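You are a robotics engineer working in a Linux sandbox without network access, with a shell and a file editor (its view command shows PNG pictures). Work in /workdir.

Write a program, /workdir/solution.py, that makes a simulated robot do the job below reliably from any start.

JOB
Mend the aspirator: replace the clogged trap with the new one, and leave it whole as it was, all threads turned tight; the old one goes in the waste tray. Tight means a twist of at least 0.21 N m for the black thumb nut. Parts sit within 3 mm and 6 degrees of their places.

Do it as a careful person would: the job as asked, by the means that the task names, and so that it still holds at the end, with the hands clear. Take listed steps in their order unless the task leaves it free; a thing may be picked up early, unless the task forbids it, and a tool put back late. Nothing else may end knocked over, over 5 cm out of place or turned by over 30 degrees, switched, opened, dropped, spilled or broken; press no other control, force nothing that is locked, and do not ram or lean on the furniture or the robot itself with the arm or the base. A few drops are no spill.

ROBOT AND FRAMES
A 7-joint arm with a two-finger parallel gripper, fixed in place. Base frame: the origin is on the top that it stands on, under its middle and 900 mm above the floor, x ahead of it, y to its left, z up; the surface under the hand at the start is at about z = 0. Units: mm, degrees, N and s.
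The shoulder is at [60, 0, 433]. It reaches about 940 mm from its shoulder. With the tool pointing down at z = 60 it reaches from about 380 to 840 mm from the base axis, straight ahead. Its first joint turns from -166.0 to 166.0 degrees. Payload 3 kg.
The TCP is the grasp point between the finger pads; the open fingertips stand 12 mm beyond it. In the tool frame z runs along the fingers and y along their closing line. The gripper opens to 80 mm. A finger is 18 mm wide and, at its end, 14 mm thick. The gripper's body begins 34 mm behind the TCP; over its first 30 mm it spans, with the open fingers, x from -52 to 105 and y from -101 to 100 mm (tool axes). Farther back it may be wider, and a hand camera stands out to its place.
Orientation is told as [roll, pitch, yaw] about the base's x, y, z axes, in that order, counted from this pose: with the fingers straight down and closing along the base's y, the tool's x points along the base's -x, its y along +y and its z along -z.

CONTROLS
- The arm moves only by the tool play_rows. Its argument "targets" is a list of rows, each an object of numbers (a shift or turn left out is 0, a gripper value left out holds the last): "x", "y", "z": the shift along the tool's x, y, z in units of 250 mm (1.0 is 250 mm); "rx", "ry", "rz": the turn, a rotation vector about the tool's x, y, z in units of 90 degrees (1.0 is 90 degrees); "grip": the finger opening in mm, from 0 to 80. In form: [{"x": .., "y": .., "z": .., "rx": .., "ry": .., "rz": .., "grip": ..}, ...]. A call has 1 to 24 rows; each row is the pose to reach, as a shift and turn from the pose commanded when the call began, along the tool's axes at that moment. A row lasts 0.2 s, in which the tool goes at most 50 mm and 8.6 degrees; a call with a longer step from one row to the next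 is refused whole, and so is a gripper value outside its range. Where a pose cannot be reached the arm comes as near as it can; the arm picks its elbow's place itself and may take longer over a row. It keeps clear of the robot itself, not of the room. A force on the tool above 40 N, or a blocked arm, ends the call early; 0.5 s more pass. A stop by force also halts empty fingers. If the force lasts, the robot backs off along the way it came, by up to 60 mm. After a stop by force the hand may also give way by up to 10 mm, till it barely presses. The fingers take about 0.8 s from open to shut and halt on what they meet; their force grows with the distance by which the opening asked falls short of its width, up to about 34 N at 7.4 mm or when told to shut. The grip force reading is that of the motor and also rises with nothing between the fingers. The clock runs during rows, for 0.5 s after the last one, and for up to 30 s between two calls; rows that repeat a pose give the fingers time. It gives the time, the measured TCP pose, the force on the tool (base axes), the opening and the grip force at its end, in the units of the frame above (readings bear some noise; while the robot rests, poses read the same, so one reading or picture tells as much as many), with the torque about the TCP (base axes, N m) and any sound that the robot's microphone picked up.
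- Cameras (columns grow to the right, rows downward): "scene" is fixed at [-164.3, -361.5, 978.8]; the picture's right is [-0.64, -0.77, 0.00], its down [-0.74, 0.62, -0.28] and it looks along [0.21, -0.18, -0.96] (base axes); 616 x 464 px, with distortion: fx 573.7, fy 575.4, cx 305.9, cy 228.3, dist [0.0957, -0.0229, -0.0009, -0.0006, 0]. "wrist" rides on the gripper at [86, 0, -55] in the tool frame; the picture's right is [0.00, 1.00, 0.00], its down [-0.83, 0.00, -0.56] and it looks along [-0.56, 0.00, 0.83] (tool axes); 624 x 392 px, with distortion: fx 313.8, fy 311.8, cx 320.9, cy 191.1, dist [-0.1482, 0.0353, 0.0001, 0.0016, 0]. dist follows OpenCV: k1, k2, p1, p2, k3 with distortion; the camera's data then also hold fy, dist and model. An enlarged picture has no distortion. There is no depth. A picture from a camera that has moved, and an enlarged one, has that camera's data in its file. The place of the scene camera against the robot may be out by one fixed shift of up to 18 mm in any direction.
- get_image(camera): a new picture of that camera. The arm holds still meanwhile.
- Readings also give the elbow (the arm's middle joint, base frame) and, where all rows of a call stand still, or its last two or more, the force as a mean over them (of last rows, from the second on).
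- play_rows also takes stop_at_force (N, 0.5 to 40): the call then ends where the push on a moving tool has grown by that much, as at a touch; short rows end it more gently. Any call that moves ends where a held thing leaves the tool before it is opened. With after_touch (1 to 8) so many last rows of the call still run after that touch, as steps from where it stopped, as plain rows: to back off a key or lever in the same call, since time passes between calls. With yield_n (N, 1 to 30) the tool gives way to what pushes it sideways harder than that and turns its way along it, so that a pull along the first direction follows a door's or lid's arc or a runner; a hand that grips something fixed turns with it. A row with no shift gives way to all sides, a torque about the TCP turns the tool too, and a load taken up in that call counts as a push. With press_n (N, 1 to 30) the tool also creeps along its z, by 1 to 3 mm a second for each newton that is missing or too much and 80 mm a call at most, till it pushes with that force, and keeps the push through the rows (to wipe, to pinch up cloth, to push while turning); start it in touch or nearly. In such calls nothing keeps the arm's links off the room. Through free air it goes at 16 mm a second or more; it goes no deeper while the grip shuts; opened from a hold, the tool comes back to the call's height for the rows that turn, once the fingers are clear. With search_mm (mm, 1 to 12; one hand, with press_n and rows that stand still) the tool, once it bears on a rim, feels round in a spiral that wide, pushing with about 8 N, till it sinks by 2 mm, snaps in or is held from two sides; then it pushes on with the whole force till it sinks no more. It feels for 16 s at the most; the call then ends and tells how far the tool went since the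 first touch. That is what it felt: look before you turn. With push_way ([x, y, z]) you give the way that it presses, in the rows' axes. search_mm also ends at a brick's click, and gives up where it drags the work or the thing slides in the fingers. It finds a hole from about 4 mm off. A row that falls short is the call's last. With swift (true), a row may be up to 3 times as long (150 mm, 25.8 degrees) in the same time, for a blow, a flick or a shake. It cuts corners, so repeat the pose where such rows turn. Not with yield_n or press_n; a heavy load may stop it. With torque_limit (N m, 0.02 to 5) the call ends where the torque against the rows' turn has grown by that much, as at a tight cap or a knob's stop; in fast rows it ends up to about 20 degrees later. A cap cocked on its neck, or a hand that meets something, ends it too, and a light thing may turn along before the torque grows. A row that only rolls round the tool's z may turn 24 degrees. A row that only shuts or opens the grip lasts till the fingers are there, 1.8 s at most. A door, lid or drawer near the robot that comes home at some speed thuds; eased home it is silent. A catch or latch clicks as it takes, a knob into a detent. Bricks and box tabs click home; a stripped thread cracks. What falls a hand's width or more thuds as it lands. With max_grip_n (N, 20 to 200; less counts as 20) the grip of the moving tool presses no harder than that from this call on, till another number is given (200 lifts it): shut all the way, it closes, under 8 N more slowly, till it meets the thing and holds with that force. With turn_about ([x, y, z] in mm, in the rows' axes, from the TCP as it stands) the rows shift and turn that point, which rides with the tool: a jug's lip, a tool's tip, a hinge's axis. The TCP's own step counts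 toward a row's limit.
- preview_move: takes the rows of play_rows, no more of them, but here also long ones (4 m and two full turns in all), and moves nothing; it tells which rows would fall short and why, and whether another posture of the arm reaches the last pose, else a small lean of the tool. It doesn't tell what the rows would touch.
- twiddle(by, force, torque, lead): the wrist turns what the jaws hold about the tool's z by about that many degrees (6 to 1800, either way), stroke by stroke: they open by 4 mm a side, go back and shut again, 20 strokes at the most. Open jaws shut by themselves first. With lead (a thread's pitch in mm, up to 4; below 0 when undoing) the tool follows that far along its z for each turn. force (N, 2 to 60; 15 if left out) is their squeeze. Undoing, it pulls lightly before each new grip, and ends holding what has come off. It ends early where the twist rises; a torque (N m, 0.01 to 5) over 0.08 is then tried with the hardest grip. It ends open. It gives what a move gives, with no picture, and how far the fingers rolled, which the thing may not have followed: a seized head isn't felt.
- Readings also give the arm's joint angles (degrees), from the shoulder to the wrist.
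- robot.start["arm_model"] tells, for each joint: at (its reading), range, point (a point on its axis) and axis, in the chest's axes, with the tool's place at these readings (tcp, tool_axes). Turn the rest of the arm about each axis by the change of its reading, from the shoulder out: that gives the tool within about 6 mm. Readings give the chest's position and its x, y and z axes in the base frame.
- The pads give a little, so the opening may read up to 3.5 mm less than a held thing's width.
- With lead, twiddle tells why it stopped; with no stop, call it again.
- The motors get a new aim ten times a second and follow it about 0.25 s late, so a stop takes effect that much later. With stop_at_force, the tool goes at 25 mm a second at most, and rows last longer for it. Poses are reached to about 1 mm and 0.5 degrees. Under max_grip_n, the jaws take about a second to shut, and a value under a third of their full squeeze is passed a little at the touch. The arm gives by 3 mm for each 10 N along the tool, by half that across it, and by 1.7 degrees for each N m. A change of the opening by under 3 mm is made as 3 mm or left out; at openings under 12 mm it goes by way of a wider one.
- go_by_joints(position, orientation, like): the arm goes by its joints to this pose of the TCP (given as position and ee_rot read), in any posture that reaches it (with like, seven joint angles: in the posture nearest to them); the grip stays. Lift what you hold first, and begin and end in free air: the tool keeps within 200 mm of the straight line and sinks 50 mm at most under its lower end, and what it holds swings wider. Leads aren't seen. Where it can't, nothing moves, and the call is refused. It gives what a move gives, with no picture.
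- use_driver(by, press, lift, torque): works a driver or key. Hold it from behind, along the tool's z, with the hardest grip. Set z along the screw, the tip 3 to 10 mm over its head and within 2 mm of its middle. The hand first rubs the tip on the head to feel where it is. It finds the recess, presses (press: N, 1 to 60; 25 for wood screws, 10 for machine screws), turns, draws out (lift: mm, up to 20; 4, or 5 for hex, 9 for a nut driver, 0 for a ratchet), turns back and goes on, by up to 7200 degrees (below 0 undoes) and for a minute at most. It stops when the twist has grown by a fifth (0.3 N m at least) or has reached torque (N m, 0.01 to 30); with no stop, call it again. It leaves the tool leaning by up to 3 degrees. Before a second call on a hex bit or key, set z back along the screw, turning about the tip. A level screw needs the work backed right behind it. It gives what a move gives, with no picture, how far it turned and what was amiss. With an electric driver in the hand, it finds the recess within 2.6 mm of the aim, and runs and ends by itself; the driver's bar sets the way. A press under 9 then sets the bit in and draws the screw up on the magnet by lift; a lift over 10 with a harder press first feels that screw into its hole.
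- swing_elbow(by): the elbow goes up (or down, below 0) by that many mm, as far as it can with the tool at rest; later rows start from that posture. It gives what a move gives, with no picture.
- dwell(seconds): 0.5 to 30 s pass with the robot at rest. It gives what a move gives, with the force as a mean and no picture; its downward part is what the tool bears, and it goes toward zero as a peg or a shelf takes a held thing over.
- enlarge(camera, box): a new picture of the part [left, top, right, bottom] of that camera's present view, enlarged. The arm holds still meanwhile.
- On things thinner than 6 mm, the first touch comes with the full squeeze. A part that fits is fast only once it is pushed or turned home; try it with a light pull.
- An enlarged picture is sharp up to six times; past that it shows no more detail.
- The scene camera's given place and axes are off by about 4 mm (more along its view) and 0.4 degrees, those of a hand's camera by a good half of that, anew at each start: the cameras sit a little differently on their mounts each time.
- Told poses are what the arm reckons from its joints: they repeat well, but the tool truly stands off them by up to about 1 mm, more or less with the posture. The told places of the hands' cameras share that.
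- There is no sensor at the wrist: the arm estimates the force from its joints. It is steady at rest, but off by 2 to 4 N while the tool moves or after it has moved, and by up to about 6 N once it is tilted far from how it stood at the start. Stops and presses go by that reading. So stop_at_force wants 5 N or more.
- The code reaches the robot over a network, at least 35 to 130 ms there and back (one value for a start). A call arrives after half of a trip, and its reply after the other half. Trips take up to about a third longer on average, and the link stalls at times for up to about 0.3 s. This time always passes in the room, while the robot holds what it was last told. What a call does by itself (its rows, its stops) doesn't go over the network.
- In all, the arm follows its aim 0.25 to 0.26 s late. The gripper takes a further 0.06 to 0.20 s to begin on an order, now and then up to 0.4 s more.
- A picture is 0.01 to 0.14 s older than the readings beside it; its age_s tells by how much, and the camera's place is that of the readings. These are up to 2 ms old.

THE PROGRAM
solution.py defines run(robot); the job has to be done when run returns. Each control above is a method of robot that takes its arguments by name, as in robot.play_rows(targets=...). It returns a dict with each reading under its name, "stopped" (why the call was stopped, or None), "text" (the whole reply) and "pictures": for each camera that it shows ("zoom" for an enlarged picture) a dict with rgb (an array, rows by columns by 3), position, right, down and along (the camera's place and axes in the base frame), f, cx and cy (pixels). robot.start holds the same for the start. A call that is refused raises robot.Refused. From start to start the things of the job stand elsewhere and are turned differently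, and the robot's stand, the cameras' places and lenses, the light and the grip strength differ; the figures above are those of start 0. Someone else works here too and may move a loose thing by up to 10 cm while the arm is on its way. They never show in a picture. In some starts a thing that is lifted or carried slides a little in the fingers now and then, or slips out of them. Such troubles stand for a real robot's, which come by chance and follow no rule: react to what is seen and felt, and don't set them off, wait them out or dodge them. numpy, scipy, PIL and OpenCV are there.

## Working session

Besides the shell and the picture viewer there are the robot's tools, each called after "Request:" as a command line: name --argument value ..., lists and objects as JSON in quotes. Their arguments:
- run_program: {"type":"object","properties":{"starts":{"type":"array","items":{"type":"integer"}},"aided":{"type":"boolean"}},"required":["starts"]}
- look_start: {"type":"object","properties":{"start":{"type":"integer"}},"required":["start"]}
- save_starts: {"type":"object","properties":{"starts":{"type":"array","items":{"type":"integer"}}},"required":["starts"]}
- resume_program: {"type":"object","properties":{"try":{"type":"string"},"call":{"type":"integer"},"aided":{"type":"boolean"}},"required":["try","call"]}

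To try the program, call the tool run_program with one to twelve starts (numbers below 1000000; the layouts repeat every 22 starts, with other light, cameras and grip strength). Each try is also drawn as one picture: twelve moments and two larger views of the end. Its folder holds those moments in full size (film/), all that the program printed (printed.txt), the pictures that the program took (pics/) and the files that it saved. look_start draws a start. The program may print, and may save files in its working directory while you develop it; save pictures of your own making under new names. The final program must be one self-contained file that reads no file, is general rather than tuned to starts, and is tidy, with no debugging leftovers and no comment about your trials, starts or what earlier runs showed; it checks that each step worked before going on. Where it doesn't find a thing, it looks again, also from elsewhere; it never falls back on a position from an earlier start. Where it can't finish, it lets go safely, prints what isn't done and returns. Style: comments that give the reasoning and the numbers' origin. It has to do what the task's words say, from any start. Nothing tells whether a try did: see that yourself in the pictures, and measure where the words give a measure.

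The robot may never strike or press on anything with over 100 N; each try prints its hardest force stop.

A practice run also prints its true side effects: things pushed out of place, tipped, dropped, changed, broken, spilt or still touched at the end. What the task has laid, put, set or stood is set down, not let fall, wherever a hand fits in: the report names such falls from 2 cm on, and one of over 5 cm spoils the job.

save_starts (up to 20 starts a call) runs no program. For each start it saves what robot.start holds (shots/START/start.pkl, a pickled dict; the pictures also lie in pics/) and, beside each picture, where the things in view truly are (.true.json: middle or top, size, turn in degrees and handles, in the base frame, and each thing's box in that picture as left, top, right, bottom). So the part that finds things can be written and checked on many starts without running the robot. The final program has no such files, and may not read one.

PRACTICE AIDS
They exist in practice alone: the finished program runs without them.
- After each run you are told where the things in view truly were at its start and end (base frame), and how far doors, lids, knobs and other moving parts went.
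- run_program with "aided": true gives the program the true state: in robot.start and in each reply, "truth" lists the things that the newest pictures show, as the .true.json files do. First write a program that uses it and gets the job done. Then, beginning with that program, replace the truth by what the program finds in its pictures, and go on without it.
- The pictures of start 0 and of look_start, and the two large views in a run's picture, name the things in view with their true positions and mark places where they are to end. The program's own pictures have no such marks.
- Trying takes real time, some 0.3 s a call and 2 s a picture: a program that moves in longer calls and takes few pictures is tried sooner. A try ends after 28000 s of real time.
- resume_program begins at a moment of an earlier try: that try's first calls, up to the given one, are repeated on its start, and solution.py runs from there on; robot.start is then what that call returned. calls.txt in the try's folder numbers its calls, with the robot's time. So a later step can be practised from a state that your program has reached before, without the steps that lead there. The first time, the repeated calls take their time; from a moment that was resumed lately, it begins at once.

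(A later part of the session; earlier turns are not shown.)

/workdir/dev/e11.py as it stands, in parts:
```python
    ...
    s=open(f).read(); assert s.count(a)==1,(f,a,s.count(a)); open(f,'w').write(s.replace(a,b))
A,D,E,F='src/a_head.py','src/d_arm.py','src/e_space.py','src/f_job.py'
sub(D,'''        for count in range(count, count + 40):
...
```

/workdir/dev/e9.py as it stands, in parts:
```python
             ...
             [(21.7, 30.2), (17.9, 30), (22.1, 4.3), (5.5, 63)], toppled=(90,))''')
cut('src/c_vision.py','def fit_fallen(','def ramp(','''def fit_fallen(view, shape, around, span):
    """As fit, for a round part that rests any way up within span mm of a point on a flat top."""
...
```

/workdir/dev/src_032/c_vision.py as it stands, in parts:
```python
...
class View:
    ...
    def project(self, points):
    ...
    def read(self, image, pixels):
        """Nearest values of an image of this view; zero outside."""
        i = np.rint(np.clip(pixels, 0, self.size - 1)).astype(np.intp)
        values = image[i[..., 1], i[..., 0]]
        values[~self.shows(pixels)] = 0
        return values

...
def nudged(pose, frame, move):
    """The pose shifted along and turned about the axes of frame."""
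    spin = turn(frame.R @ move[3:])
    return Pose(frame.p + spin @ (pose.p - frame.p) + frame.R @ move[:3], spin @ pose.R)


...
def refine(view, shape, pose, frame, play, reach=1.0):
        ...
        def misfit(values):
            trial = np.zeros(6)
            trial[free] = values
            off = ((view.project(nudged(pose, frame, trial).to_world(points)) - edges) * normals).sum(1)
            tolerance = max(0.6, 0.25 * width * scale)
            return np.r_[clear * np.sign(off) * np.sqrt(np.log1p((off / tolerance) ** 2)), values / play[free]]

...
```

```bash
cd /workdir && sed -n 860,1250p solution.py
```

```text
        self.tray = Part("waste tray", TRAY, "red")
        self.dome.opening = 80.0
        self.things = [*self.nuts, self.bar, self.dome, self.baffle, self.old_trap, self.new_trap, self.tray]
        self.steps = [("find the aspirator, the tray and the new trap", self.find_kit)]
        for part in (*self.nuts, self.bar, self.dome, self.baffle):
            self.add_step(f"take off the {part.name}", part, self.park)
        self.steps.append(("put the clogged trap in the tray", self.dispose))
        for part in (self.new_trap, self.baffle, self.dome, self.bar):
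            self.add_step(f"fit the {part.name}", part, self.fit_in)
        for nut in self.nuts:
            self.add_step("screw on the thumb nut", nut, self.screw_on)
        self.steps.append(("tighten the thumb nuts", self.tighten_both))
        self.steps.append(("see that the clogged trap is still in the tray", self.dispose))

    def add_step(self, text, part, deliver):
        def step():
            if self.held is not part:
                self.take(part)
            deliver(part)
        self.steps.append((text, step))

    def do(self):
        """Each step is tried until it works, backing off after a mishap."""
        while self.steps:
            for attempt in range(8):
                try:
                    if attempt:
                        self.back_off()
                    self.steps[0][1]()
                    break
                except (Mishap, self.robot.Refused) as mishap:
                    print(f"Trying again to {self.steps[0][0]}: {mishap}")
            else:
                raise Trouble("it went wrong eight times")
            self.steps.pop(0)

    def back_off(self):
        if self.arm.least_width is None:
            if self.held is not None:
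                part, self.held = self.held, None
                part.pose, part.fallen = self.landing(part), part is not self.bar
            self.arm.grip(min(self.arm.width + 10, 80))
        if self.held is None:
            self.arm.rise(max(0.0, self.travel_height() - self.arm.aim.p[2]), step=20)
        else:
            self.lift(self.travel_height() - self.arm.aim.p[2])
        self.arm.unwind(at_height(self.board.p, 330))

    def withdraw(self):
        """Set down what is still held, on the board or else where it came from, and take the hand away."""
        def put_back(part):
            self.lower_onto(part, part.pose, self.along_bar())
            self.let_go(part)

        for put_away in (self.park, put_back):
            try:
                if self.held is not None:
                    self.back_off()
                if self.held is not None:
                    put_away(self.held)
                self.back_off()
                self.arm.rise(max(0.0, 280 - self.arm.aim.p[2]))
                return
            except (Mishap, Trouble, self.robot.Refused) as problem:
                print(f"While withdrawing: {problem}")

    # ---- where things are

    def seat(self, part):
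        return self.board @ Pose(part.place)

    def in_stack(self, part):
        pose = part.pose
        return pose is not None and pose.p[2] > BASE_TOP - 10 and apart(pose.p, self.seat(part).p) < 15

    def level_under(self, p):
        """The height of what carries a thing that lies about here."""
        local, tray = self.board.to_local(p), self.tray.pose
        if self.in_stack(self.bar) and p[2] > BAR_SEAT and outside_box(local, BAR.half) < 0:
            return NUT_SEAT
        if outside_box(local - BASE_MIDDLE, BASE_HALF) < 0:
            return BASE_TOP
        if tray is not None and apart(p, tray.p) < TRAY.radius and outside_box(tray.to_local(p), TRAY.half) < 0:
            return tray.p[2] + TRAY_FLOOR
        return BOARD_TOP if outside_box(local, BOARD_HALF) < 0 else 0.0

    def landing(self, part):
        """Where to look first for a part that has left the fingers."""
        pose, seat = self.arm.tool @ part.in_hand, self.seat(part)
        if apart(pose.p, seat.p) < 15:
            return seat
        return Pose(at_height(pose.p, self.level_under(pose.p)), rot_z(pose.yaw))

    def lying_about(self, but=None):
        return [thing for thing in self.things
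                if thing.pose is not None and not self.in_stack(thing) and thing not in (but, self.held)]

    def neighbours(self, thing):
        """What cannot be in one place with a thing; anything may lie in the tray."""
        return [other for other in self.lying_about(thing) if self.tray not in (thing, other)]

    def may_rest(self, thing, p):
        """Not in the air, and not inside something else."""
        radius = thing.shape.half.min()
        return (abs(self.level_under(p) - p[2]) < 10
                and all(block.distance(p) > radius - 12 for block in tower_blocks(self.board))
                and all(block_of(other).distance(p) > radius - 6 for other in self.neighbours(thing)))

    def blocks(self, but=None):
        return fixed_blocks(self.board) + [block_of(thing) for thing in self.things
                                           if thing.pose is not None and thing not in (but, self.held)]

    def travel_height(self, *goals):
        hand = max(sag(pose.R) for pose in (self.arm.aim, *goals))
        return CLEAR_HEIGHT + (hand if self.held is None else max(hand, self.held.hold))

    def go(self, goal, opening=None):
        self.arm.travel(goal, self.travel_height(goal), opening)

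    def along_bar(self):
        """The yaw at which the hand fits between the studs, with the camera on the robot's side."""
        away = abs(wrap(self.board.yaw - azimuth(self.board.p))) < 90
        return self.board.yaw + (0 if away else 180)

    def find_kit(self):
        self.find_aspirator()
        self.calibrate()
        for part in (*self.nuts, self.bar, self.dome, self.baffle, self.old_trap):
            part.pose = self.seat(part)
        for thing in (self.new_trap, self.tray):
            self.search_for(thing)

    def find_aspirator(self):
        """The fixed camera tells roughly where it is; the hand camera has to confirm it. The arm
        may hide it from the fixed camera, so it moves aside for further looks."""
        for swing in (0, 35, -70, 105):
            if swing:
                side = azimuth(self.arm.aim.p) + swing
                side = float(np.clip(side, -120, 120))
                self.arm.move(Pose(at_height(SHOULDER, 450) + 450 * rot_z(side)[:, 0], attitude(side)))
            scene = View(self.robot.get_image(camera="scene")["pictures"]["scene"])
            self.board, score = max(find_board(scene), find_board(self.arm.look()), key=lambda f: f[1])
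            if score < 1.2:  # one of its three signs alone gives up to 1
                continue
            self.arm.travel(Pose(at_height(self.board.p, 290), attitude(self.along_bar())), 330, 80)
            view = self.arm.look()
            self.board, quality = fit(view, CLAMP, self.board, self.board,
                                      [45, 45, 0, 0, 0, 7], [5, 5, 0, 0, 0, 3], 2.5)
            if quality > 0.4:
                self.arm.cast *= colour_cast(view, self.board)
                return
        raise Trouble("the aspirator is not to be seen")

    def calibrate(self):
        """The hand camera sits some mm off its told place. Seen from several places and sides,
        the nuts give its true mount and the board's frame together."""
        sights = []
        for roll, aside, height in ((0, 0, 280), (-86, 40, 235), (0, 60, 235), (0, -60, 235),
                                    (88, -40, 235), (176, 0, 235)):
            yaw = azimuth(self.board.p) + roll
            self.arm.move(Pose(at_height(self.board.p, height) + aside * rot_z(yaw)[:, 1], attitude(yaw)))
            for nut in self.nuts:
                guess = self.seat(nut)
                view = self.arm.zoom(NUT, guess, 12)
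                pose, quality = fit(view, NUT, guess, guess, [9, 9, 0, 0, 0, 0], [3, 3, 3, 0, 0, 0])
                if quality > GOOD_FIT:
                    sights.append((view, nut.place + NUT.height * UP, view.project(pose.p + NUT.height * UP)))
        if len(sights) < 9:
            raise Mishap("the nuts were not seen clearly")

        def frame(values):
            return Pose([*values[6:8], 0], rot_z(values[8]))

        def misfit(values):
            errors = [values[:3] / 2.5, values[3:6] / 0.25]  # the mount's stated errors
            for view, top, pixel in sights:
                view.set_mount(values[:6])
                point = frame(values).to_world(top)
                errors.append((view.project(point) - pixel) / view.scale(point) / 0.2)
            return np.concatenate(errors)

        values = least_squares(misfit, np.r_[np.zeros(6), self.board.p[:2], self.board.yaw],
                               loss="soft_l1", f_scale=2).x
        self.arm.mount, self.board = values[:6], frame(values)
        self.arm.screens = [(HOUSING, self.board)]

    def scan(self, view, thing, around, radius, ruled_out=()):
        """The best few (quality, pose) of a thing standing within radius of a point, in a wide picture.
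        The search goes by tiles, since the outline changes with the angle of view. What has fallen
        may also be on the aspirator."""
        shape, turns = thing.shape, not isinstance(thing.shape, Round)
        levels = (BOARD_TOP, BASE_TOP, NUT_SEAT)[:1 + thing.fallen * (2 if shape is NUT else 1)]
        taken = [other.pose.p for other in self.neighbours(thing)] + list(ruled_out)

        def possible(p):
            """Nor may it be something else, seen at another depth."""
            return (self.may_rest(thing, p)
                    and all(apart(view.project(p), view.project(q)) > 20 * view.scale(p) for q in taken))

        finds = []
        for offset in lattice([radius, radius, 0], 70):
            middle = around + self.board.R @ offset
            local = self.board.to_local(middle)
            for level in levels if outside_box(local - BASE_MIDDLE, BASE_HALF) < 36 else levels[:1]:
                tile = Pose(at_height(middle, level), self.board.R)
                if outside_box(local, BOARD_HALF) < 100 and view.shows(view.project(tile.p), -30):
                    finds += [(score * colour_match(view, shape, pose, thing.colour), pose)
                              for score, pose in search(view, shape, tile, tile, [36, 36, 0, 0, 0, 90 * turns], 3.0)
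                              if possible(pose.p)]
        fits = []
        for _, pose in sorted(finds, key=lambda f: -f[0])[:3]:
            if thing is not self.tray:  # along the line of sight to the level that it is over
                sight = pose.p + shape.height / 2 * UP - view.camera.p
                pose = pose.shifted(sight * (self.level_under(pose.p) - pose.p[2]) / sight[2])
            pose, quality = fit(view, shape, pose, pose, [3, 3, 0, 0, 0, 3 * turns], [3, 3, 0, 0, 0, 3 * turns], 1.5)
            fits.append((quality * ramp(colour_match(view, shape, pose, thing.colour), 0.2, 0.6), pose))
        return sorted(fits, key=lambda f: -f[0])

    def search_for(self, thing, ruled_out=()):
        """Look over the board, from its front and then from its ends, nearest places first."""
        last = TRAY_PLACE if thing is self.tray else -TRAY_PLACE
        last = last if thing.pose is None else self.board.to_local(thing.pose.p)
        places = sorted((-170, 0, 170), key=lambda x: abs(x - last[0]))
        for turned, y in ((90, -20), (0, 0), (180, 0)):
            for x in places:
                p = self.board.to_world([x, y, 270])
                yaw = yaw_and_tilt(Pose(p, attitude(self.board.yaw + turned)))[0]
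                yaw = np.clip(yaw, azimuth(p) + ROLL_MIN, azimuth(p) + ROLL_MAX)
                self.go(Pose(p, attitude(yaw)), 80 if self.held is None else None)
                for quality, pose in self.scan(self.arm.look(), thing, p, 210, ruled_out):
                    if 0.1 < quality <= GOOD_FIT and thing.fallen:
                        quality, pose = self.see_fallen(thing, pose)
                    if quality > GOOD_FIT:
                        thing.pose = pose
                        return
        raise Trouble(f"the {thing.name} is not to be seen within reach")

    def glance(self):
        """Someone may have moved something: check what lies near the hand."""
        view = self.arm.look()
        for thing in self.lying_about():
            if apart(thing.pose.p, self.arm.tool.p) > 250 or thing is self.old_trap or thing.fallen:
                continue
            quality = fit(view, thing.shape, thing.pose, thing.pose, [3, 3, 0, 0, 0, 0], [3, 3, 0, 0, 0, 0], 1.5)[1]
            if quality < GOOD_FIT:
                finds = self.scan(view, thing, thing.pose.p, 70)
                if finds and finds[0][0] > GOOD_FIT + 0.1:
                    thing.pose = finds[0][1]

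    def see(self, part, span, enough=GOOD_FIT):
        """A close look at a part that lies about, within span mm of where it was. Returns its pose,
        or None."""
        spin = 0 if isinstance(part.shape, Round) else 1
        view = self.arm.zoom(part.shape, part.pose, span + 3)
        pose, quality = fit(view, part.shape, part.pose, Pose(part.pose.p), [span, span, 0, 0, 0, 0.6 * span * spin],
                            [3, 3, 0.3, 0, 0, 3 * spin], 1.0)
        return pose if quality > enough else None

    def see_fallen(self, part, guess):
        """The (quality, pose) of a part that may lie any way up near a guess."""
        def under(pose):
            middle = pose.to_world(part.shape.height / 2 * UP)
            return at_height(middle, self.level_under(middle))

        view = self.arm.zoom(part.shape, Pose(under(guess)), 35)
        pose, quality = fit_fallen(view, part.shape, under(guess), 25)
        quality *= ramp(colour_match(view, part.shape, pose, part.colour), 0.2, 0.6)
        return quality * self.may_rest(part, under(pose)), pose

    def see_in_stack(self, part, low=0.0, high=9.0):
        """A close look at a part from low to high mm over its seat. As a rule it is centred and
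        level there, and only its height is in question. Returns its pose, or None."""
        seat, spin = self.seat(part), part is self.bar
        enough = FAIR_FIT if part is self.bar else GOOD_FIT  # steel on white has faint edges
        guess, span = seat.raised((low + high) / 2), (high - low) / 2
        view = self.arm.zoom(part.shape, guess, span + 3)
        pose, quality = fit(view, part.shape, guess, guess, [1, 1, span, 0, 0, 0], [0.3, 0.3, 3, 0, 0, spin], 1.0)
        if quality > enough:
            if part in self.nuts and pose.p[2] < THREAD_START and 1.2 < apart(pose.p, seat.p) < 4:
                self.board = self.board.shifted(at_height(pose.p - seat.p, 0))  # the aspirator has slid
            return self.seat(part).raised(pose.p[2] - seat.p[2])
        guess = seat.raised(min(part.entry, 20) / 2 + 5)
        pose, quality = fit(self.arm.zoom(part.shape, guess, 24), part.shape, guess, guess,
                            [8, 8, 14, 15, 15, 0], [3, 3, 3, 3, 3, spin], 2.0)
        return pose if quality > enough + 0.1 else None

    def is_home(self, part, pose):
        """A low reading is no fault: a part's edges may be mistaken for those just under them."""
        return pose.p[2] < part.place[2] + 2.5 and pose.tilt < 3 and apart(pose.p, self.seat(part).p) < 2

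    # ---- taking

    def grasp_for(self, part):
        """The tool's pose to grip a part: in the stack along the bar; elsewhere across the part's axis
        and as nearly along it as reach and room allow and, if that does as well, as it was let go.
        None if the hand does not fit."""
        if self.in_stack(part):
            return Pose(part.pose.to_world(part.hold * UP), attitude(self.along_bar()))
        axis = part.pose.R[:, 2]
        lying = abs(axis[2]) < 0.98
        first = heading(axis) if lying else part.pose.yaw
        if part is self.bar:  # it has only two sides, but may be taken off its middle or with a slight lean
            ways = product((0, 180), (0, -5, 5), (0, -22, 22, -44, 44))
        else:
            ways = product(range(0, 360, 180 if lying else 10), [0], [0])
        wanted = self.arm.aim if part.last_grasp is None else part.last_grasp
        blocks, hand, floor = self.blocks(part), hand_points(part.opening), lowest(part.shape, part.pose)
        best = (-np.inf, None)
        for (yaw, lean, along), pitch in product(ways, range(-PITCH_MAX, PITCH_MAX + 1, 4)):
            p, R = part.pose.to_world([along, 0, part.hold]), attitude(first + yaw, pitch) @ turn([lean, 0, 0])
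            tool = Pose(at_height(p, max(p[2], floor + 1.5 + sag(R))), R)
            # Higher than this the pads would miss it.
            if tool.p[2] > max(p[2] + 3.2, floor + 18 * lying) or not reachable(tool):
                continue
            room = min(clearance(tool.to_world(hand), self.board, blocks), 10)
            failed = sum(np.linalg.norm(turn_vector(R.T @ bad.R)) < 25 and apart(p, bad.p) < 15
                         for bad in part.failed_grasps)
            askew = angle_between(-R[:, 2], axis) + abs(lean) + 0.7 * abs(along)
            merit = (2 * room + 50 * min(room - 1, 0) - 100 * failed - askew - 15 * (askew > 3)
                     - 0.6 * np.sqrt(angle_between(R[:, 1], wanted.R[:, 1])))
            if room > -4 and merit > best[0]:  # a last resort: the fingers feel their way down
                best = (merit, tool)
        return best[1]

    def locate(self, part):
        """Hover over a part and see just how it lies; if it is gone, search for it. Returns the grasp."""
        ruled_out = []
        for attempt in range(4):
            tool = self.grasp_for(part)
            if tool is not None:
                self.go(tool.raised(75), part.opening)
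                if self.in_stack(part):
                    pose = self.see_in_stack(part)
                elif part.fallen:
                    quality, pose = self.see_fallen(part, part.pose)
                    pose = pose if quality > GOOD_FIT else None
                else:
                    pose = self.see(part, 12)
                if pose is not None:
                    home = self.in_stack(part) and self.is_home(part, pose)
                    part.pose, part.last_grasp = self.seat(part) if home else pose, tool
                    return self.grasp_for(part)
            if attempt:  # what the search found is not the part, or not to be had
                ruled_out.append(part.pose.p)
            self.search_for(part, ruled_out)
        raise Mishap(f"the {part.name} is not seen from close by")

    def take(self, part):
        tool = self.locate(part)
        if tool is None:
            raise Mishap(f"there is no room for the hand at the {part.name}")
        arm, stacked = self.arm, self.in_stack(part)
        if stacked and part in self.nuts and part.pose.p[2] < THREAD_START + 2:
            return self.unscrew(part)
        over = block_of(part).top - tool.p[2] + 18  # the fingertips some 6 mm over its top
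        part.failed_grasps.append(tool)
        self.go(tool.raised(over))
        arm.settle(tool.raised(over))
        if not stacked:
            pose = self.see(part, 5, FAIR_FIT)
            if pose is None or apart(pose.p, part.pose.p) > 2:
                part.failed_grasps.pop()
                raise Mishap(f"the {part.name} has moved")
        if arm.move(tool, step=4, stop_at_force=9):
            raise Mishap("the fingers met something")
        arm.settle(tool)
        self.close_on(part)
        part.failed_grasps.clear()
        self.lift(part.entry + 8 if stacked else 20)

    def lift(self, by):
        """Lift the held part, or leave it where it is stuck: some 16 N on a stud tip the aspirator.
        The first 7 mm only take off any push, so the pull is read after them."""
        arm, part, start = self.arm, self.held, self.arm.aim
        arm.rise(7, step=4)
        if arm.reply["wrist_force"][2] < -14 or arm.rise(max(by - 7, 1), step=5, stop_at_force=14):
            arm.move(start, step=5, stop_at_force=25)
            self.let_go(part)
            raise Mishap(f"the {part.name} is stuck")

    def close_on(self, part):
        self.arm.grip(0, max_grip_n=200)
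        if abs(self.arm.width - part.width) > 3:
            raise Mishap(f"the jaws read {self.arm.width:.0f} mm on the {part.name}")
        self.held, self.arm.least_width, part.fallen = part, part.width - 4.5, False
        # The jaws turn it square to their faces and centre it between them.
        held = self.arm.tool.inverse() @ part.pose
        axis, middle = held.R[:, 2], held.to_world(part.hold * UP)
        part.in_hand = swung(held, turn_onto(axis, axis * [1, 0, 1]), middle).shifted(middle * [0, -1, 0])

    def let_go(self, part):
```

```bash
cd /workdir && sed -n 1250,1590p solution.py
```

```text
    def let_go(self, part):
        """Open, and lift the fingers clear."""
        arm = self.arm
        part.pose, part.last_grasp = arm.tool @ part.in_hand, arm.aim
        self.held, arm.least_width = None, None
        arm.grip(part.opening)
        arm.rise(75, step=15)

    def measure_hold(self, part):
        """See how the part sits in the fingers. One picture tells its distance, and so its place
        across the fingers, only to about 0.7 mm, which the grasp itself tells better. So it is
        taken to have slid along the fingers at most, unless the picture clearly shows more."""
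        tool, expected, long = self.arm.tool, self.arm.tool @ part.in_hand, part is self.bar
        view = self.arm.zoom(part.shape, expected, 9)
        pose, quality = fit(view, part.shape, expected, tool, [0, 0, 6, 0, 0, 0], [0, 1, 3, 0, 2 * long, long], 0.6)
        for spans, step in (([6, 0, 6, 0, 8, 0], 1.0), ([14, 0, 22, 0, 45, 0], 1.6)):
            free, better = fit(view, part.shape, expected, tool, spans, [3, 1, 3, 0.5, 3, long], step)
            if better > quality + 0.1:
                pose, quality = free, better
            if quality > GOOD_FIT:
                part.in_hand = tool.inverse() @ pose
                return True
        return False

    # ---- setting down

    def righted(self, part):
        """The tool's pose that holds the part on a flat top at the origin, as upright as the hand can
        lean without touching that top."""
        upright = part.in_hand.inverse()
        tilt = yaw_and_tilt(upright)[1]
        for most in range(PITCH_MAX, -1, -2):
            tool = swung(upright, -unit(tilt + 1e-9) * max(np.linalg.norm(tilt) - most, 0), np.zeros(3))
            tool = tool.raised(-lowest(part.shape, tool @ part.in_hand))
            if tool.p[2] - sag(tool.R) > 0.5 or most < 10:
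                return tool

    def standing(self, part, target):
        """The tool's pose at which the held part just touches down on a target. Where the tool
        cannot hold it upright, it comes down on an edge and rocks flat when it is let go."""
        tool = leaned(target @ self.righted(part), target.p)
        return tool.raised(target.p[2] - lowest(part.shape, tool @ part.in_hand))

    def set_down(self, part, target):
        """Stand the held part at a pose, by touch."""
        self.go(self.standing(part, target).raised(28))
        seen = self.measure_hold(part)
        tool = self.standing(part, target)
        if seen and self.arm.move(tool.raised(5), step=3, stop_at_force=8):
            raise Mishap("something is in the way")
        depth = min(tool.p[2], target.p[2] + part.hold) - 12
        if not self.arm.move(Pose(at_height(tool.p, depth), tool.R), step=1.5, stop_at_force=7):
            raise Mishap("nothing was felt under it")
        self.let_go(part)
        part.fallen = part.pose.tilt > 15 and part is not self.bar
        middle = part.pose.to_world(part.fallen * part.shape.height / 2 * UP)
        part.pose = Pose(at_height(middle, target.p[2]), rot_z(part.pose.yaw))

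    def parking_place(self, part):
        """A free place on the board: with room for part and hand, near the aspirator, and away
        from the board's front edge, beyond which the table ends."""
        grasp = self.righted(part)
        grasps, side = [grasp], yaw_and_tilt(grasp)[0]
        if not part.straight:
            grasps.append(Pose(part.hold * UP, attitude(side)))
        points = np.vstack([rounded_box(part.shape.half, part.shape.corner, 0)[0][::2], [[0, 0, 0]]])
        if (grasp @ part.in_hand).tilt > 30:  # it may topple and roll, and is then taken with the opposite lean
            grasps.append(Pose(at_height(grasp.p, 17), attitude(side, PITCH_MAX)))
            points = np.vstack([points, circle(45, 0, 16)[0]])
        hand = np.vstack([g.to_world(hand_points(part.opening)) for g in grasps])
        spots = self.board.to_world(lattice([*BOARD_HALF, 0], 10) + BOARD_TOP * UP)
        spots = spots[strain(spots) < 60]
        blocks, choices = self.blocks(), []
        # By the time that the part is fetched, the clogged trap will stand out of the tray.
        later = blocks + [Block(Pose(self.tray_spot()), TRAP.half, TRAP.radius, self.tray_spot()[2] + TRAP.height)]
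        for yaw in self.board.yaw + np.arange(0, 360, 30):
            plan = spots[:, None] + points @ rot_z(yaw).T
            local = self.board.to_local(plan)
            on_board = part.shape.corner / 3 - outside_box(local, BOARD_HALF).max(axis=1)
            room = np.minimum(clearance(plan, self.board, blocks) - 5, on_board)
            free = np.flatnonzero(room > 2)
            hands = spots[free, None] + hand @ rot_z(yaw).T
            room = np.minimum(room[free], clearance(hands, self.board, blocks))
            swing = angle_between((rot_z(yaw) @ grasp.R)[:, 0], self.arm.aim.R[:, 0])
            merit = (8 * np.clip(np.minimum(room, clearance(hands, self.board, later)), -5, 15)
                     - 0.3 * np.linalg.norm(spots[free] - self.board.p, axis=1) - 3 * strain(spots[free])
                     + np.minimum(local[free, :, 1].min(axis=1) + 100, 0) - 0.1 * swing
                     - sum(200 * (np.linalg.norm(spots[free] - p, axis=1) < 70) for p in self.shunned))
            choices += [(m, spots[i], yaw) for m, i, r in zip(merit, free, room) if r > 2]
        for _, spot, yaw in sorted(choices, key=lambda c: -c[0]):
            if all(reachable(Pose(spot, rot_z(yaw)) @ g) for g in grasps):
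                return Pose(spot, rot_z(yaw))
        raise Trouble(f"there is no room for the {part.name}")

    def park(self, part):
        self.measure_hold(part)
        for _ in range(3):
            target = self.parking_place(part)
            tool = self.standing(part, target)
            self.go(Pose(at_height(tool.p, self.travel_height(tool)), tool.R))
            before = [thing.pose for thing in self.lying_about()]
            self.glance()
            if before == [thing.pose for thing in self.lying_about()]:
                break
        self.shunned.append(target.p)
        self.set_down(part, target)
        self.shunned.clear()

    def tray_spot(self):
        """The place in the tray, with 8 mm of room round the trap, that is easiest to reach."""
        tray = self.tray.pose
        spots = tray.to_world(lattice([*(TRAY.half - 3 - TRAP.radius - 8), 0], 4) + TRAY_FLOOR * UP)
        return min(spots, key=lambda p: apart(p, tray.p) + 5 * strain(p))

    def over_tray(self, tool_for):
        """Go to the pose that tool_for gives for the place in the tray, and follow the tray if it
        has moved."""
        for _ in range(3):
            self.go(tool_for(self.tray_spot()))
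            pose = self.see(self.tray, 12)
            if pose is None:
                self.search_for(self.tray)
            else:
                moved, self.tray.pose = apart(pose.p, self.tray.pose.p), pose
                if moved < 5:
                    return
        raise Mishap("the tray is not seen from close by")

    def trap_in_tray(self):
        """Standing or lying, the trap hides a sixth of the red tray or more."""
        self.over_tray(lambda spot: Pose(at_height(spot, 200), attitude(azimuth(spot))))
        inside = self.tray.pose.to_world(lattice([*(TRAY.half - 8), 0], 3) + TRAY.height * UP)
        return np.mean(likeness("red", self.arm.look().colours(inside)) < 0.5) > 0.06

    def dispose(self):
        trap = self.old_trap
        if self.held is not trap:
            if not self.in_stack(trap) and self.trap_in_tray():
                return
            self.take(trap)
        self.hold_straight(trap)

        def facing_out(spot):
            return Pose(spot, rot_z(azimuth(spot) - yaw_and_tilt(self.righted(trap))[0]))

        self.over_tray(lambda spot: self.standing(trap, facing_out(spot)).raised(60))
        self.set_down(trap, facing_out(self.tray_spot()))
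        if not self.trap_in_tray():
            raise Mishap("it is not seen in the tray")

    # ---- fitting

    def lower_onto(self, part, seat, yaw):
        """Bring the held part down into its seat, the tool at about this yaw. The part's own turn
        is free, except for the bar's."""
        arm = self.arm

        def seated():
            grasp = part.in_hand.inverse()
            spin = yaw - yaw_and_tilt(seat @ grasp)[0]
            if part is self.bar:
                spin = 180 * round(spin / 180)
            return seat @ Pose(np.zeros(3), rot_z(spin)) @ grasp

        self.hold_straight(part)
        if part is self.bar:
            tool = self.enter(part, seated, 12, 6)
            if tool is None:
                raise Mishap("the clamp bar does not go over the studs")
            self.wiggle_down(tool)
            arm.move(tool.raised(-6), step=2.5, stop_at_force=12)
        elif self.enter(part, seated, -6, 12) is None:
            arm.send([{}] * 3, arm.aim, press_n=10, search_mm=6)
            arm.aim = arm.tool
        gap = arm.tool.p[2] - seated().p[2]
        if gap > 2:
            raise Mishap(f"the {part.name} stops {gap:.0f} mm over its seat")

    def hold_straight(self, part):
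        """A leaning hand would hit the studs, so a part that sits askew or off its middle is set down
        and taken anew. Each time rights it by some 75 degrees, and it rocks on by itself."""
        for _ in range(5):
            self.measure_hold(part)
            if part.straight:
                return
            self.park(part)
            self.take(part)
        raise Mishap(f"the {part.name} sits askew in the fingers")

    def enter(self, part, seated, height, force):
        """Lower the part to a height over its seat, or into it; returns the tool's pose for the seat.
        Where it stops early, it has slid in the fingers or met a rim or a stud's tip. So it is lifted
        and looked at, and if it has not slid, tried to one side, on a spiral with the half millimetre
        of play that a nut has. Feeling round under pressure comes last: it may drag the aspirator."""
        misses = 0
        for _ in range(10):
            before = seated()
            self.go(before.raised(part.entry + 14))
            if not self.measure_hold(part):
                raise Mishap(f"the {part.name} is not seen in the fingers")
            if seated().p[2] > before.p[2] + 1.5:
                misses = 0
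            tool = seated().shifted(0.5 * np.sqrt(misses) * rot_z(GOLDEN * misses)[:, 0])
            self.arm.settle(tool.raised(part.entry + 3))
            self.arm.move(tool.raised(height), step=2.5, stop_at_force=force)
            if self.arm.tool.p[2] - tool.p[2] < max(height, 0) + 2:
                return tool
            misses += 1
        return None

    def wiggle_down(self, tool):
        """The bar's holes are close on the studs' shanks, which begin under the threads, 10 mm over
        its seat. Pushed there, the bar would catch at one end and tip; so it sinks slowly past
        that height while it circles and turns to and fro by about a millimetre."""
        sway = [min(1.0, k / 4, (36 - k) / 4) for k in range(1, 37)]
        self.arm.play([Pose(tool.raised(11.5 - k / 8).p + 1.2 * size * rot_z(55 * k)[:, 0],
                            rot_z(1.1 * size * np.sin(0.6 * k)) @ tool.R) for k, size in enumerate(sway)])

    def fit_in(self, part):
        seat = self.seat(part)
        self.lower_onto(part, seat, self.along_bar())
        self.let_go(part)
        pose = self.see_in_stack(part, -4, 6)
        if pose is None or not self.is_home(part, pose):
            raise Mishap(f"the {part.name} is not home")
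        part.pose = seat

    # ---- threads

    def over_nut(self, nut, roll):
        """Put the open fingers round a nut on its stud."""
        tool = Pose(nut.pose.p + nut.hold * UP, attitude(azimuth(nut.pose.p) + roll))
        self.go(tool.raised(20), nut.width + 12)
        self.arm.settle(tool.raised(20))
        if self.arm.move(tool, step=5, stop_at_force=9):
            raise Mishap("the fingers met something")
        self.arm.settle(tool)

    def follow_nut(self, nut):
        """See where the nut between the open fingers stands, and go there. Fingers that ride 3 mm
        too low would catch the bar."""
        height = nut.pose.p[2] - NUT_SEAT
        pose = self.see_in_stack(nut, height - 3, height + 3)
        if pose is None or pose.tilt > 5:
            raise Mishap("the nut is not seen level on its stud")
        nut.pose = pose
        tool = Pose(pose.p + nut.hold * UP, self.arm.aim.R)
        self.arm.move(tool)
        if not self.arm.is_near(tool, 1.8, 2):
            self.arm.settle(tool)

    def stroke(self, nut, angle, squeeze=200):
        self.arm.roll(angle, 0, max_grip_n=squeeze)
        if abs(self.arm.width - nut.width) > 3:
            raise Mishap(f"the jaws read {self.arm.width:.0f} mm on the nut")
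        nut.pose = nut.pose.raised(angle / 360 * LEAD)

    def unscrew(self, nut):
        arm = self.arm
        self.over_nut(nut, STROKE_START)
        for _ in range(16):  # nine strokes bring it off
            self.follow_nut(nut)
            self.stroke(nut, STROKE)
            if nut.pose.p[2] > THREAD_START - 0.5:
                # A light pull: on its thread the nut holds the tool back by most of the way.
                self.close_on(nut)
                start, aim = arm.tool.p[2], arm.aim
                arm.rise(4.5, step=1.5)
                if arm.tool.p[2] - start > 2.8 and not arm.rise(nut.entry + 8, step=2.5, stop_at_force=10):
                    return
                arm.move(aim)
                self.held, arm.least_width = None, None
            arm.roll(-STROKE, nut.width + 12)
        raise Mishap("the nut does not come off")

    def screw_on(self, nut):
        """Set the nut on its stud and run it down to within a turn of the bar. The last stroke aims a
        third of a turn short, since the nut's height is seen only to about half a millimetre."""
        arm = self.arm
        start = Pose(at_height(self.seat(nut).p, THREAD_START), self.board.R)
        self.lower_onto(nut, start, azimuth(start.p) + STROKE_START + STROKE)
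        arm.rise(0.7)
        nut.pose = start
        self.held, arm.least_width = None, None
        for _ in range(16):
            angle = float(np.clip((nut.pose.p[2] - NUT_SEAT) / LEAD * 360 - 120, 30, STROKE))
            self.stroke(nut, -angle, 20)  # so softly held, it turns the fingers aside at 0.45 N m
            arm.roll(angle, nut.width + 12)
            self.follow_nut(nut)
            if nut.pose.p[2] < NUT_SEAT + LEAD:
                arm.rise(40, step=15)
                return
        raise Mishap("the nut does not go down")

    def tighten(self, nut):
        """Turn in small steps, with the jaws as a slipping clutch. The nut's eight flats are 11 mm
        long: to push jaws that squeeze with 28 N apart, it has to resist with 0.31 N m, and with
        friction that makes about 0.5. So it is tight once the jaws ride up from its flats and the
        wrist confirms the twist. That reading has an offset, which is first taken with open jaws."""
        arm, step = self.arm, 6.0

        def twist():
            arm.roll(-step)
            return arm.reply["wrist_torque"][2]

        for squeeze in (28, 28, 28, 28, 200):
            self.over_nut(nut, STROKE_START + STROKE)
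            self.follow_nut(nut)
            offset = np.mean([twist() for _ in range(7)][1:])
            arm.grip(0, max_grip_n=squeeze)
            twists, widths, tight = [], [arm.width], False
            while not tight and len(twists) < STROKE / step - 8:
                twists.append(twist() - offset)
                widths.append(arm.width)
                flats = min(widths[-4:])
                riding_up = flats < nut.width - 0.3 and arm.width > flats + 0.6 and arm.width > widths[-2]
                tight = riding_up and max(twists[-4:]) > TIGHT or np.mean(twists[-3:]) > 0.65
            arm.grip(nut.width + 12)
            if tight:
                self.follow_nut(nut)
                arm.rise(40, step=15)
                if nut.pose.p[2] > NUT_SEAT + 2:
                    raise Trouble("a thumb nut is tight before the stack is closed")
                return
        raise Mishap("the nut does not get tight")

    def tighten_both(self):
        """The one nut eases the other, so the first is tried again."""
        for nut in (self.nuts[1], self.nuts[0], self.nuts[1]):
            self.tighten(nut)


def run(robot):
    job = Job(robot)
    try:
        job.do()
    except Exception as problem:  # whatever it was, the hand still has to let go and leave
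        print(f"Stopped: {problem}. Not done: " + "; ".join(text for text, _ in job.steps) + ".")
    job.withdraw()
```

```bash
cd /workdir && python - <<'E'
import re
p='src/c_vision.py'; s=open(p).read()
s=s.replace('''            trial = np.zeros(6)
            trial[free] = values
            off = ((view.project(nudged(pose, frame, trial)''','''            moves = np.zeros(6)
            moves[free] = values
            off = ((view.project(nudged(pose, frame, moves)''')
s=re.sub(r'\btrial\b','turned',s)
open(p,'w').write(s)
p='src/d_arm.py'; s=open(p).read()
s=re.sub(r'\btrial\b','pose',s)
open(p,'w').write(s)
E
diff -r src dev/src_032; dev/build.sh; grep -n -i -E "hook|truth|trial|debug|open\(|pickle|imwrite" solution.py; awk '{ if (length($0)>m) m=length($0) } END {print m}' solution.py; cp -r src dev/src_034; md5sum solution.py
```

```text
diff -r src/c_vision.py dev/src_032/c_vision.py
135,137c135,137
<         turned = nudged(pose, frame, np.r_[0, 0, 0, spin])
<         points, tangents = visible_outline(view, shape, turned)
<         scores = edge_match(view, turned.to_world(points), tangents @ turned.R.T, shifts,
---
>         trial = nudged(pose, frame, np.r_[0, 0, 0, spin])
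>         points, tangents = visible_outline(view, shape, trial)
>         scores = edge_match(view, trial.to_world(points), tangents @ trial.R.T, shifts,
139c139
<         found += [(scores[i], turned.shifted(shifts[i])) for i in np.argsort(-scores)[:keep]]
---
>         found += [(scores[i], trial.shifted(shifts[i])) for i in np.argsort(-scores)[:keep]]
160,162c160,162
<             moves = np.zeros(6)
<             moves[free] = values
<             off = ((view.project(nudged(pose, frame, moves).to_world(points)) - edges) * normals).sum(1)
---
>             trial = np.zeros(6)
>             trial[free] = values
>             off = ((view.project(nudged(pose, frame, trial).to_world(points)) - edges) * normals).sum(1)
diff -r src/d_arm.py dev/src_032/d_arm.py
63,64c63,64
<         pose = swung(tool, angle * axis, tool.p if about is None else about)
<         if SPAN_MIN <= wrist_span(pose) <= SPAN_MAX:
---
>         trial = swung(tool, angle * axis, tool.p if about is None else about)
>         if SPAN_MIN <= wrist_span(trial) <= SPAN_MAX:
66c66
<     return pose
---
>     return trial
1588 solution.py
117
2808f6e84dba147d10ab40b109641a6c  solution.py
```

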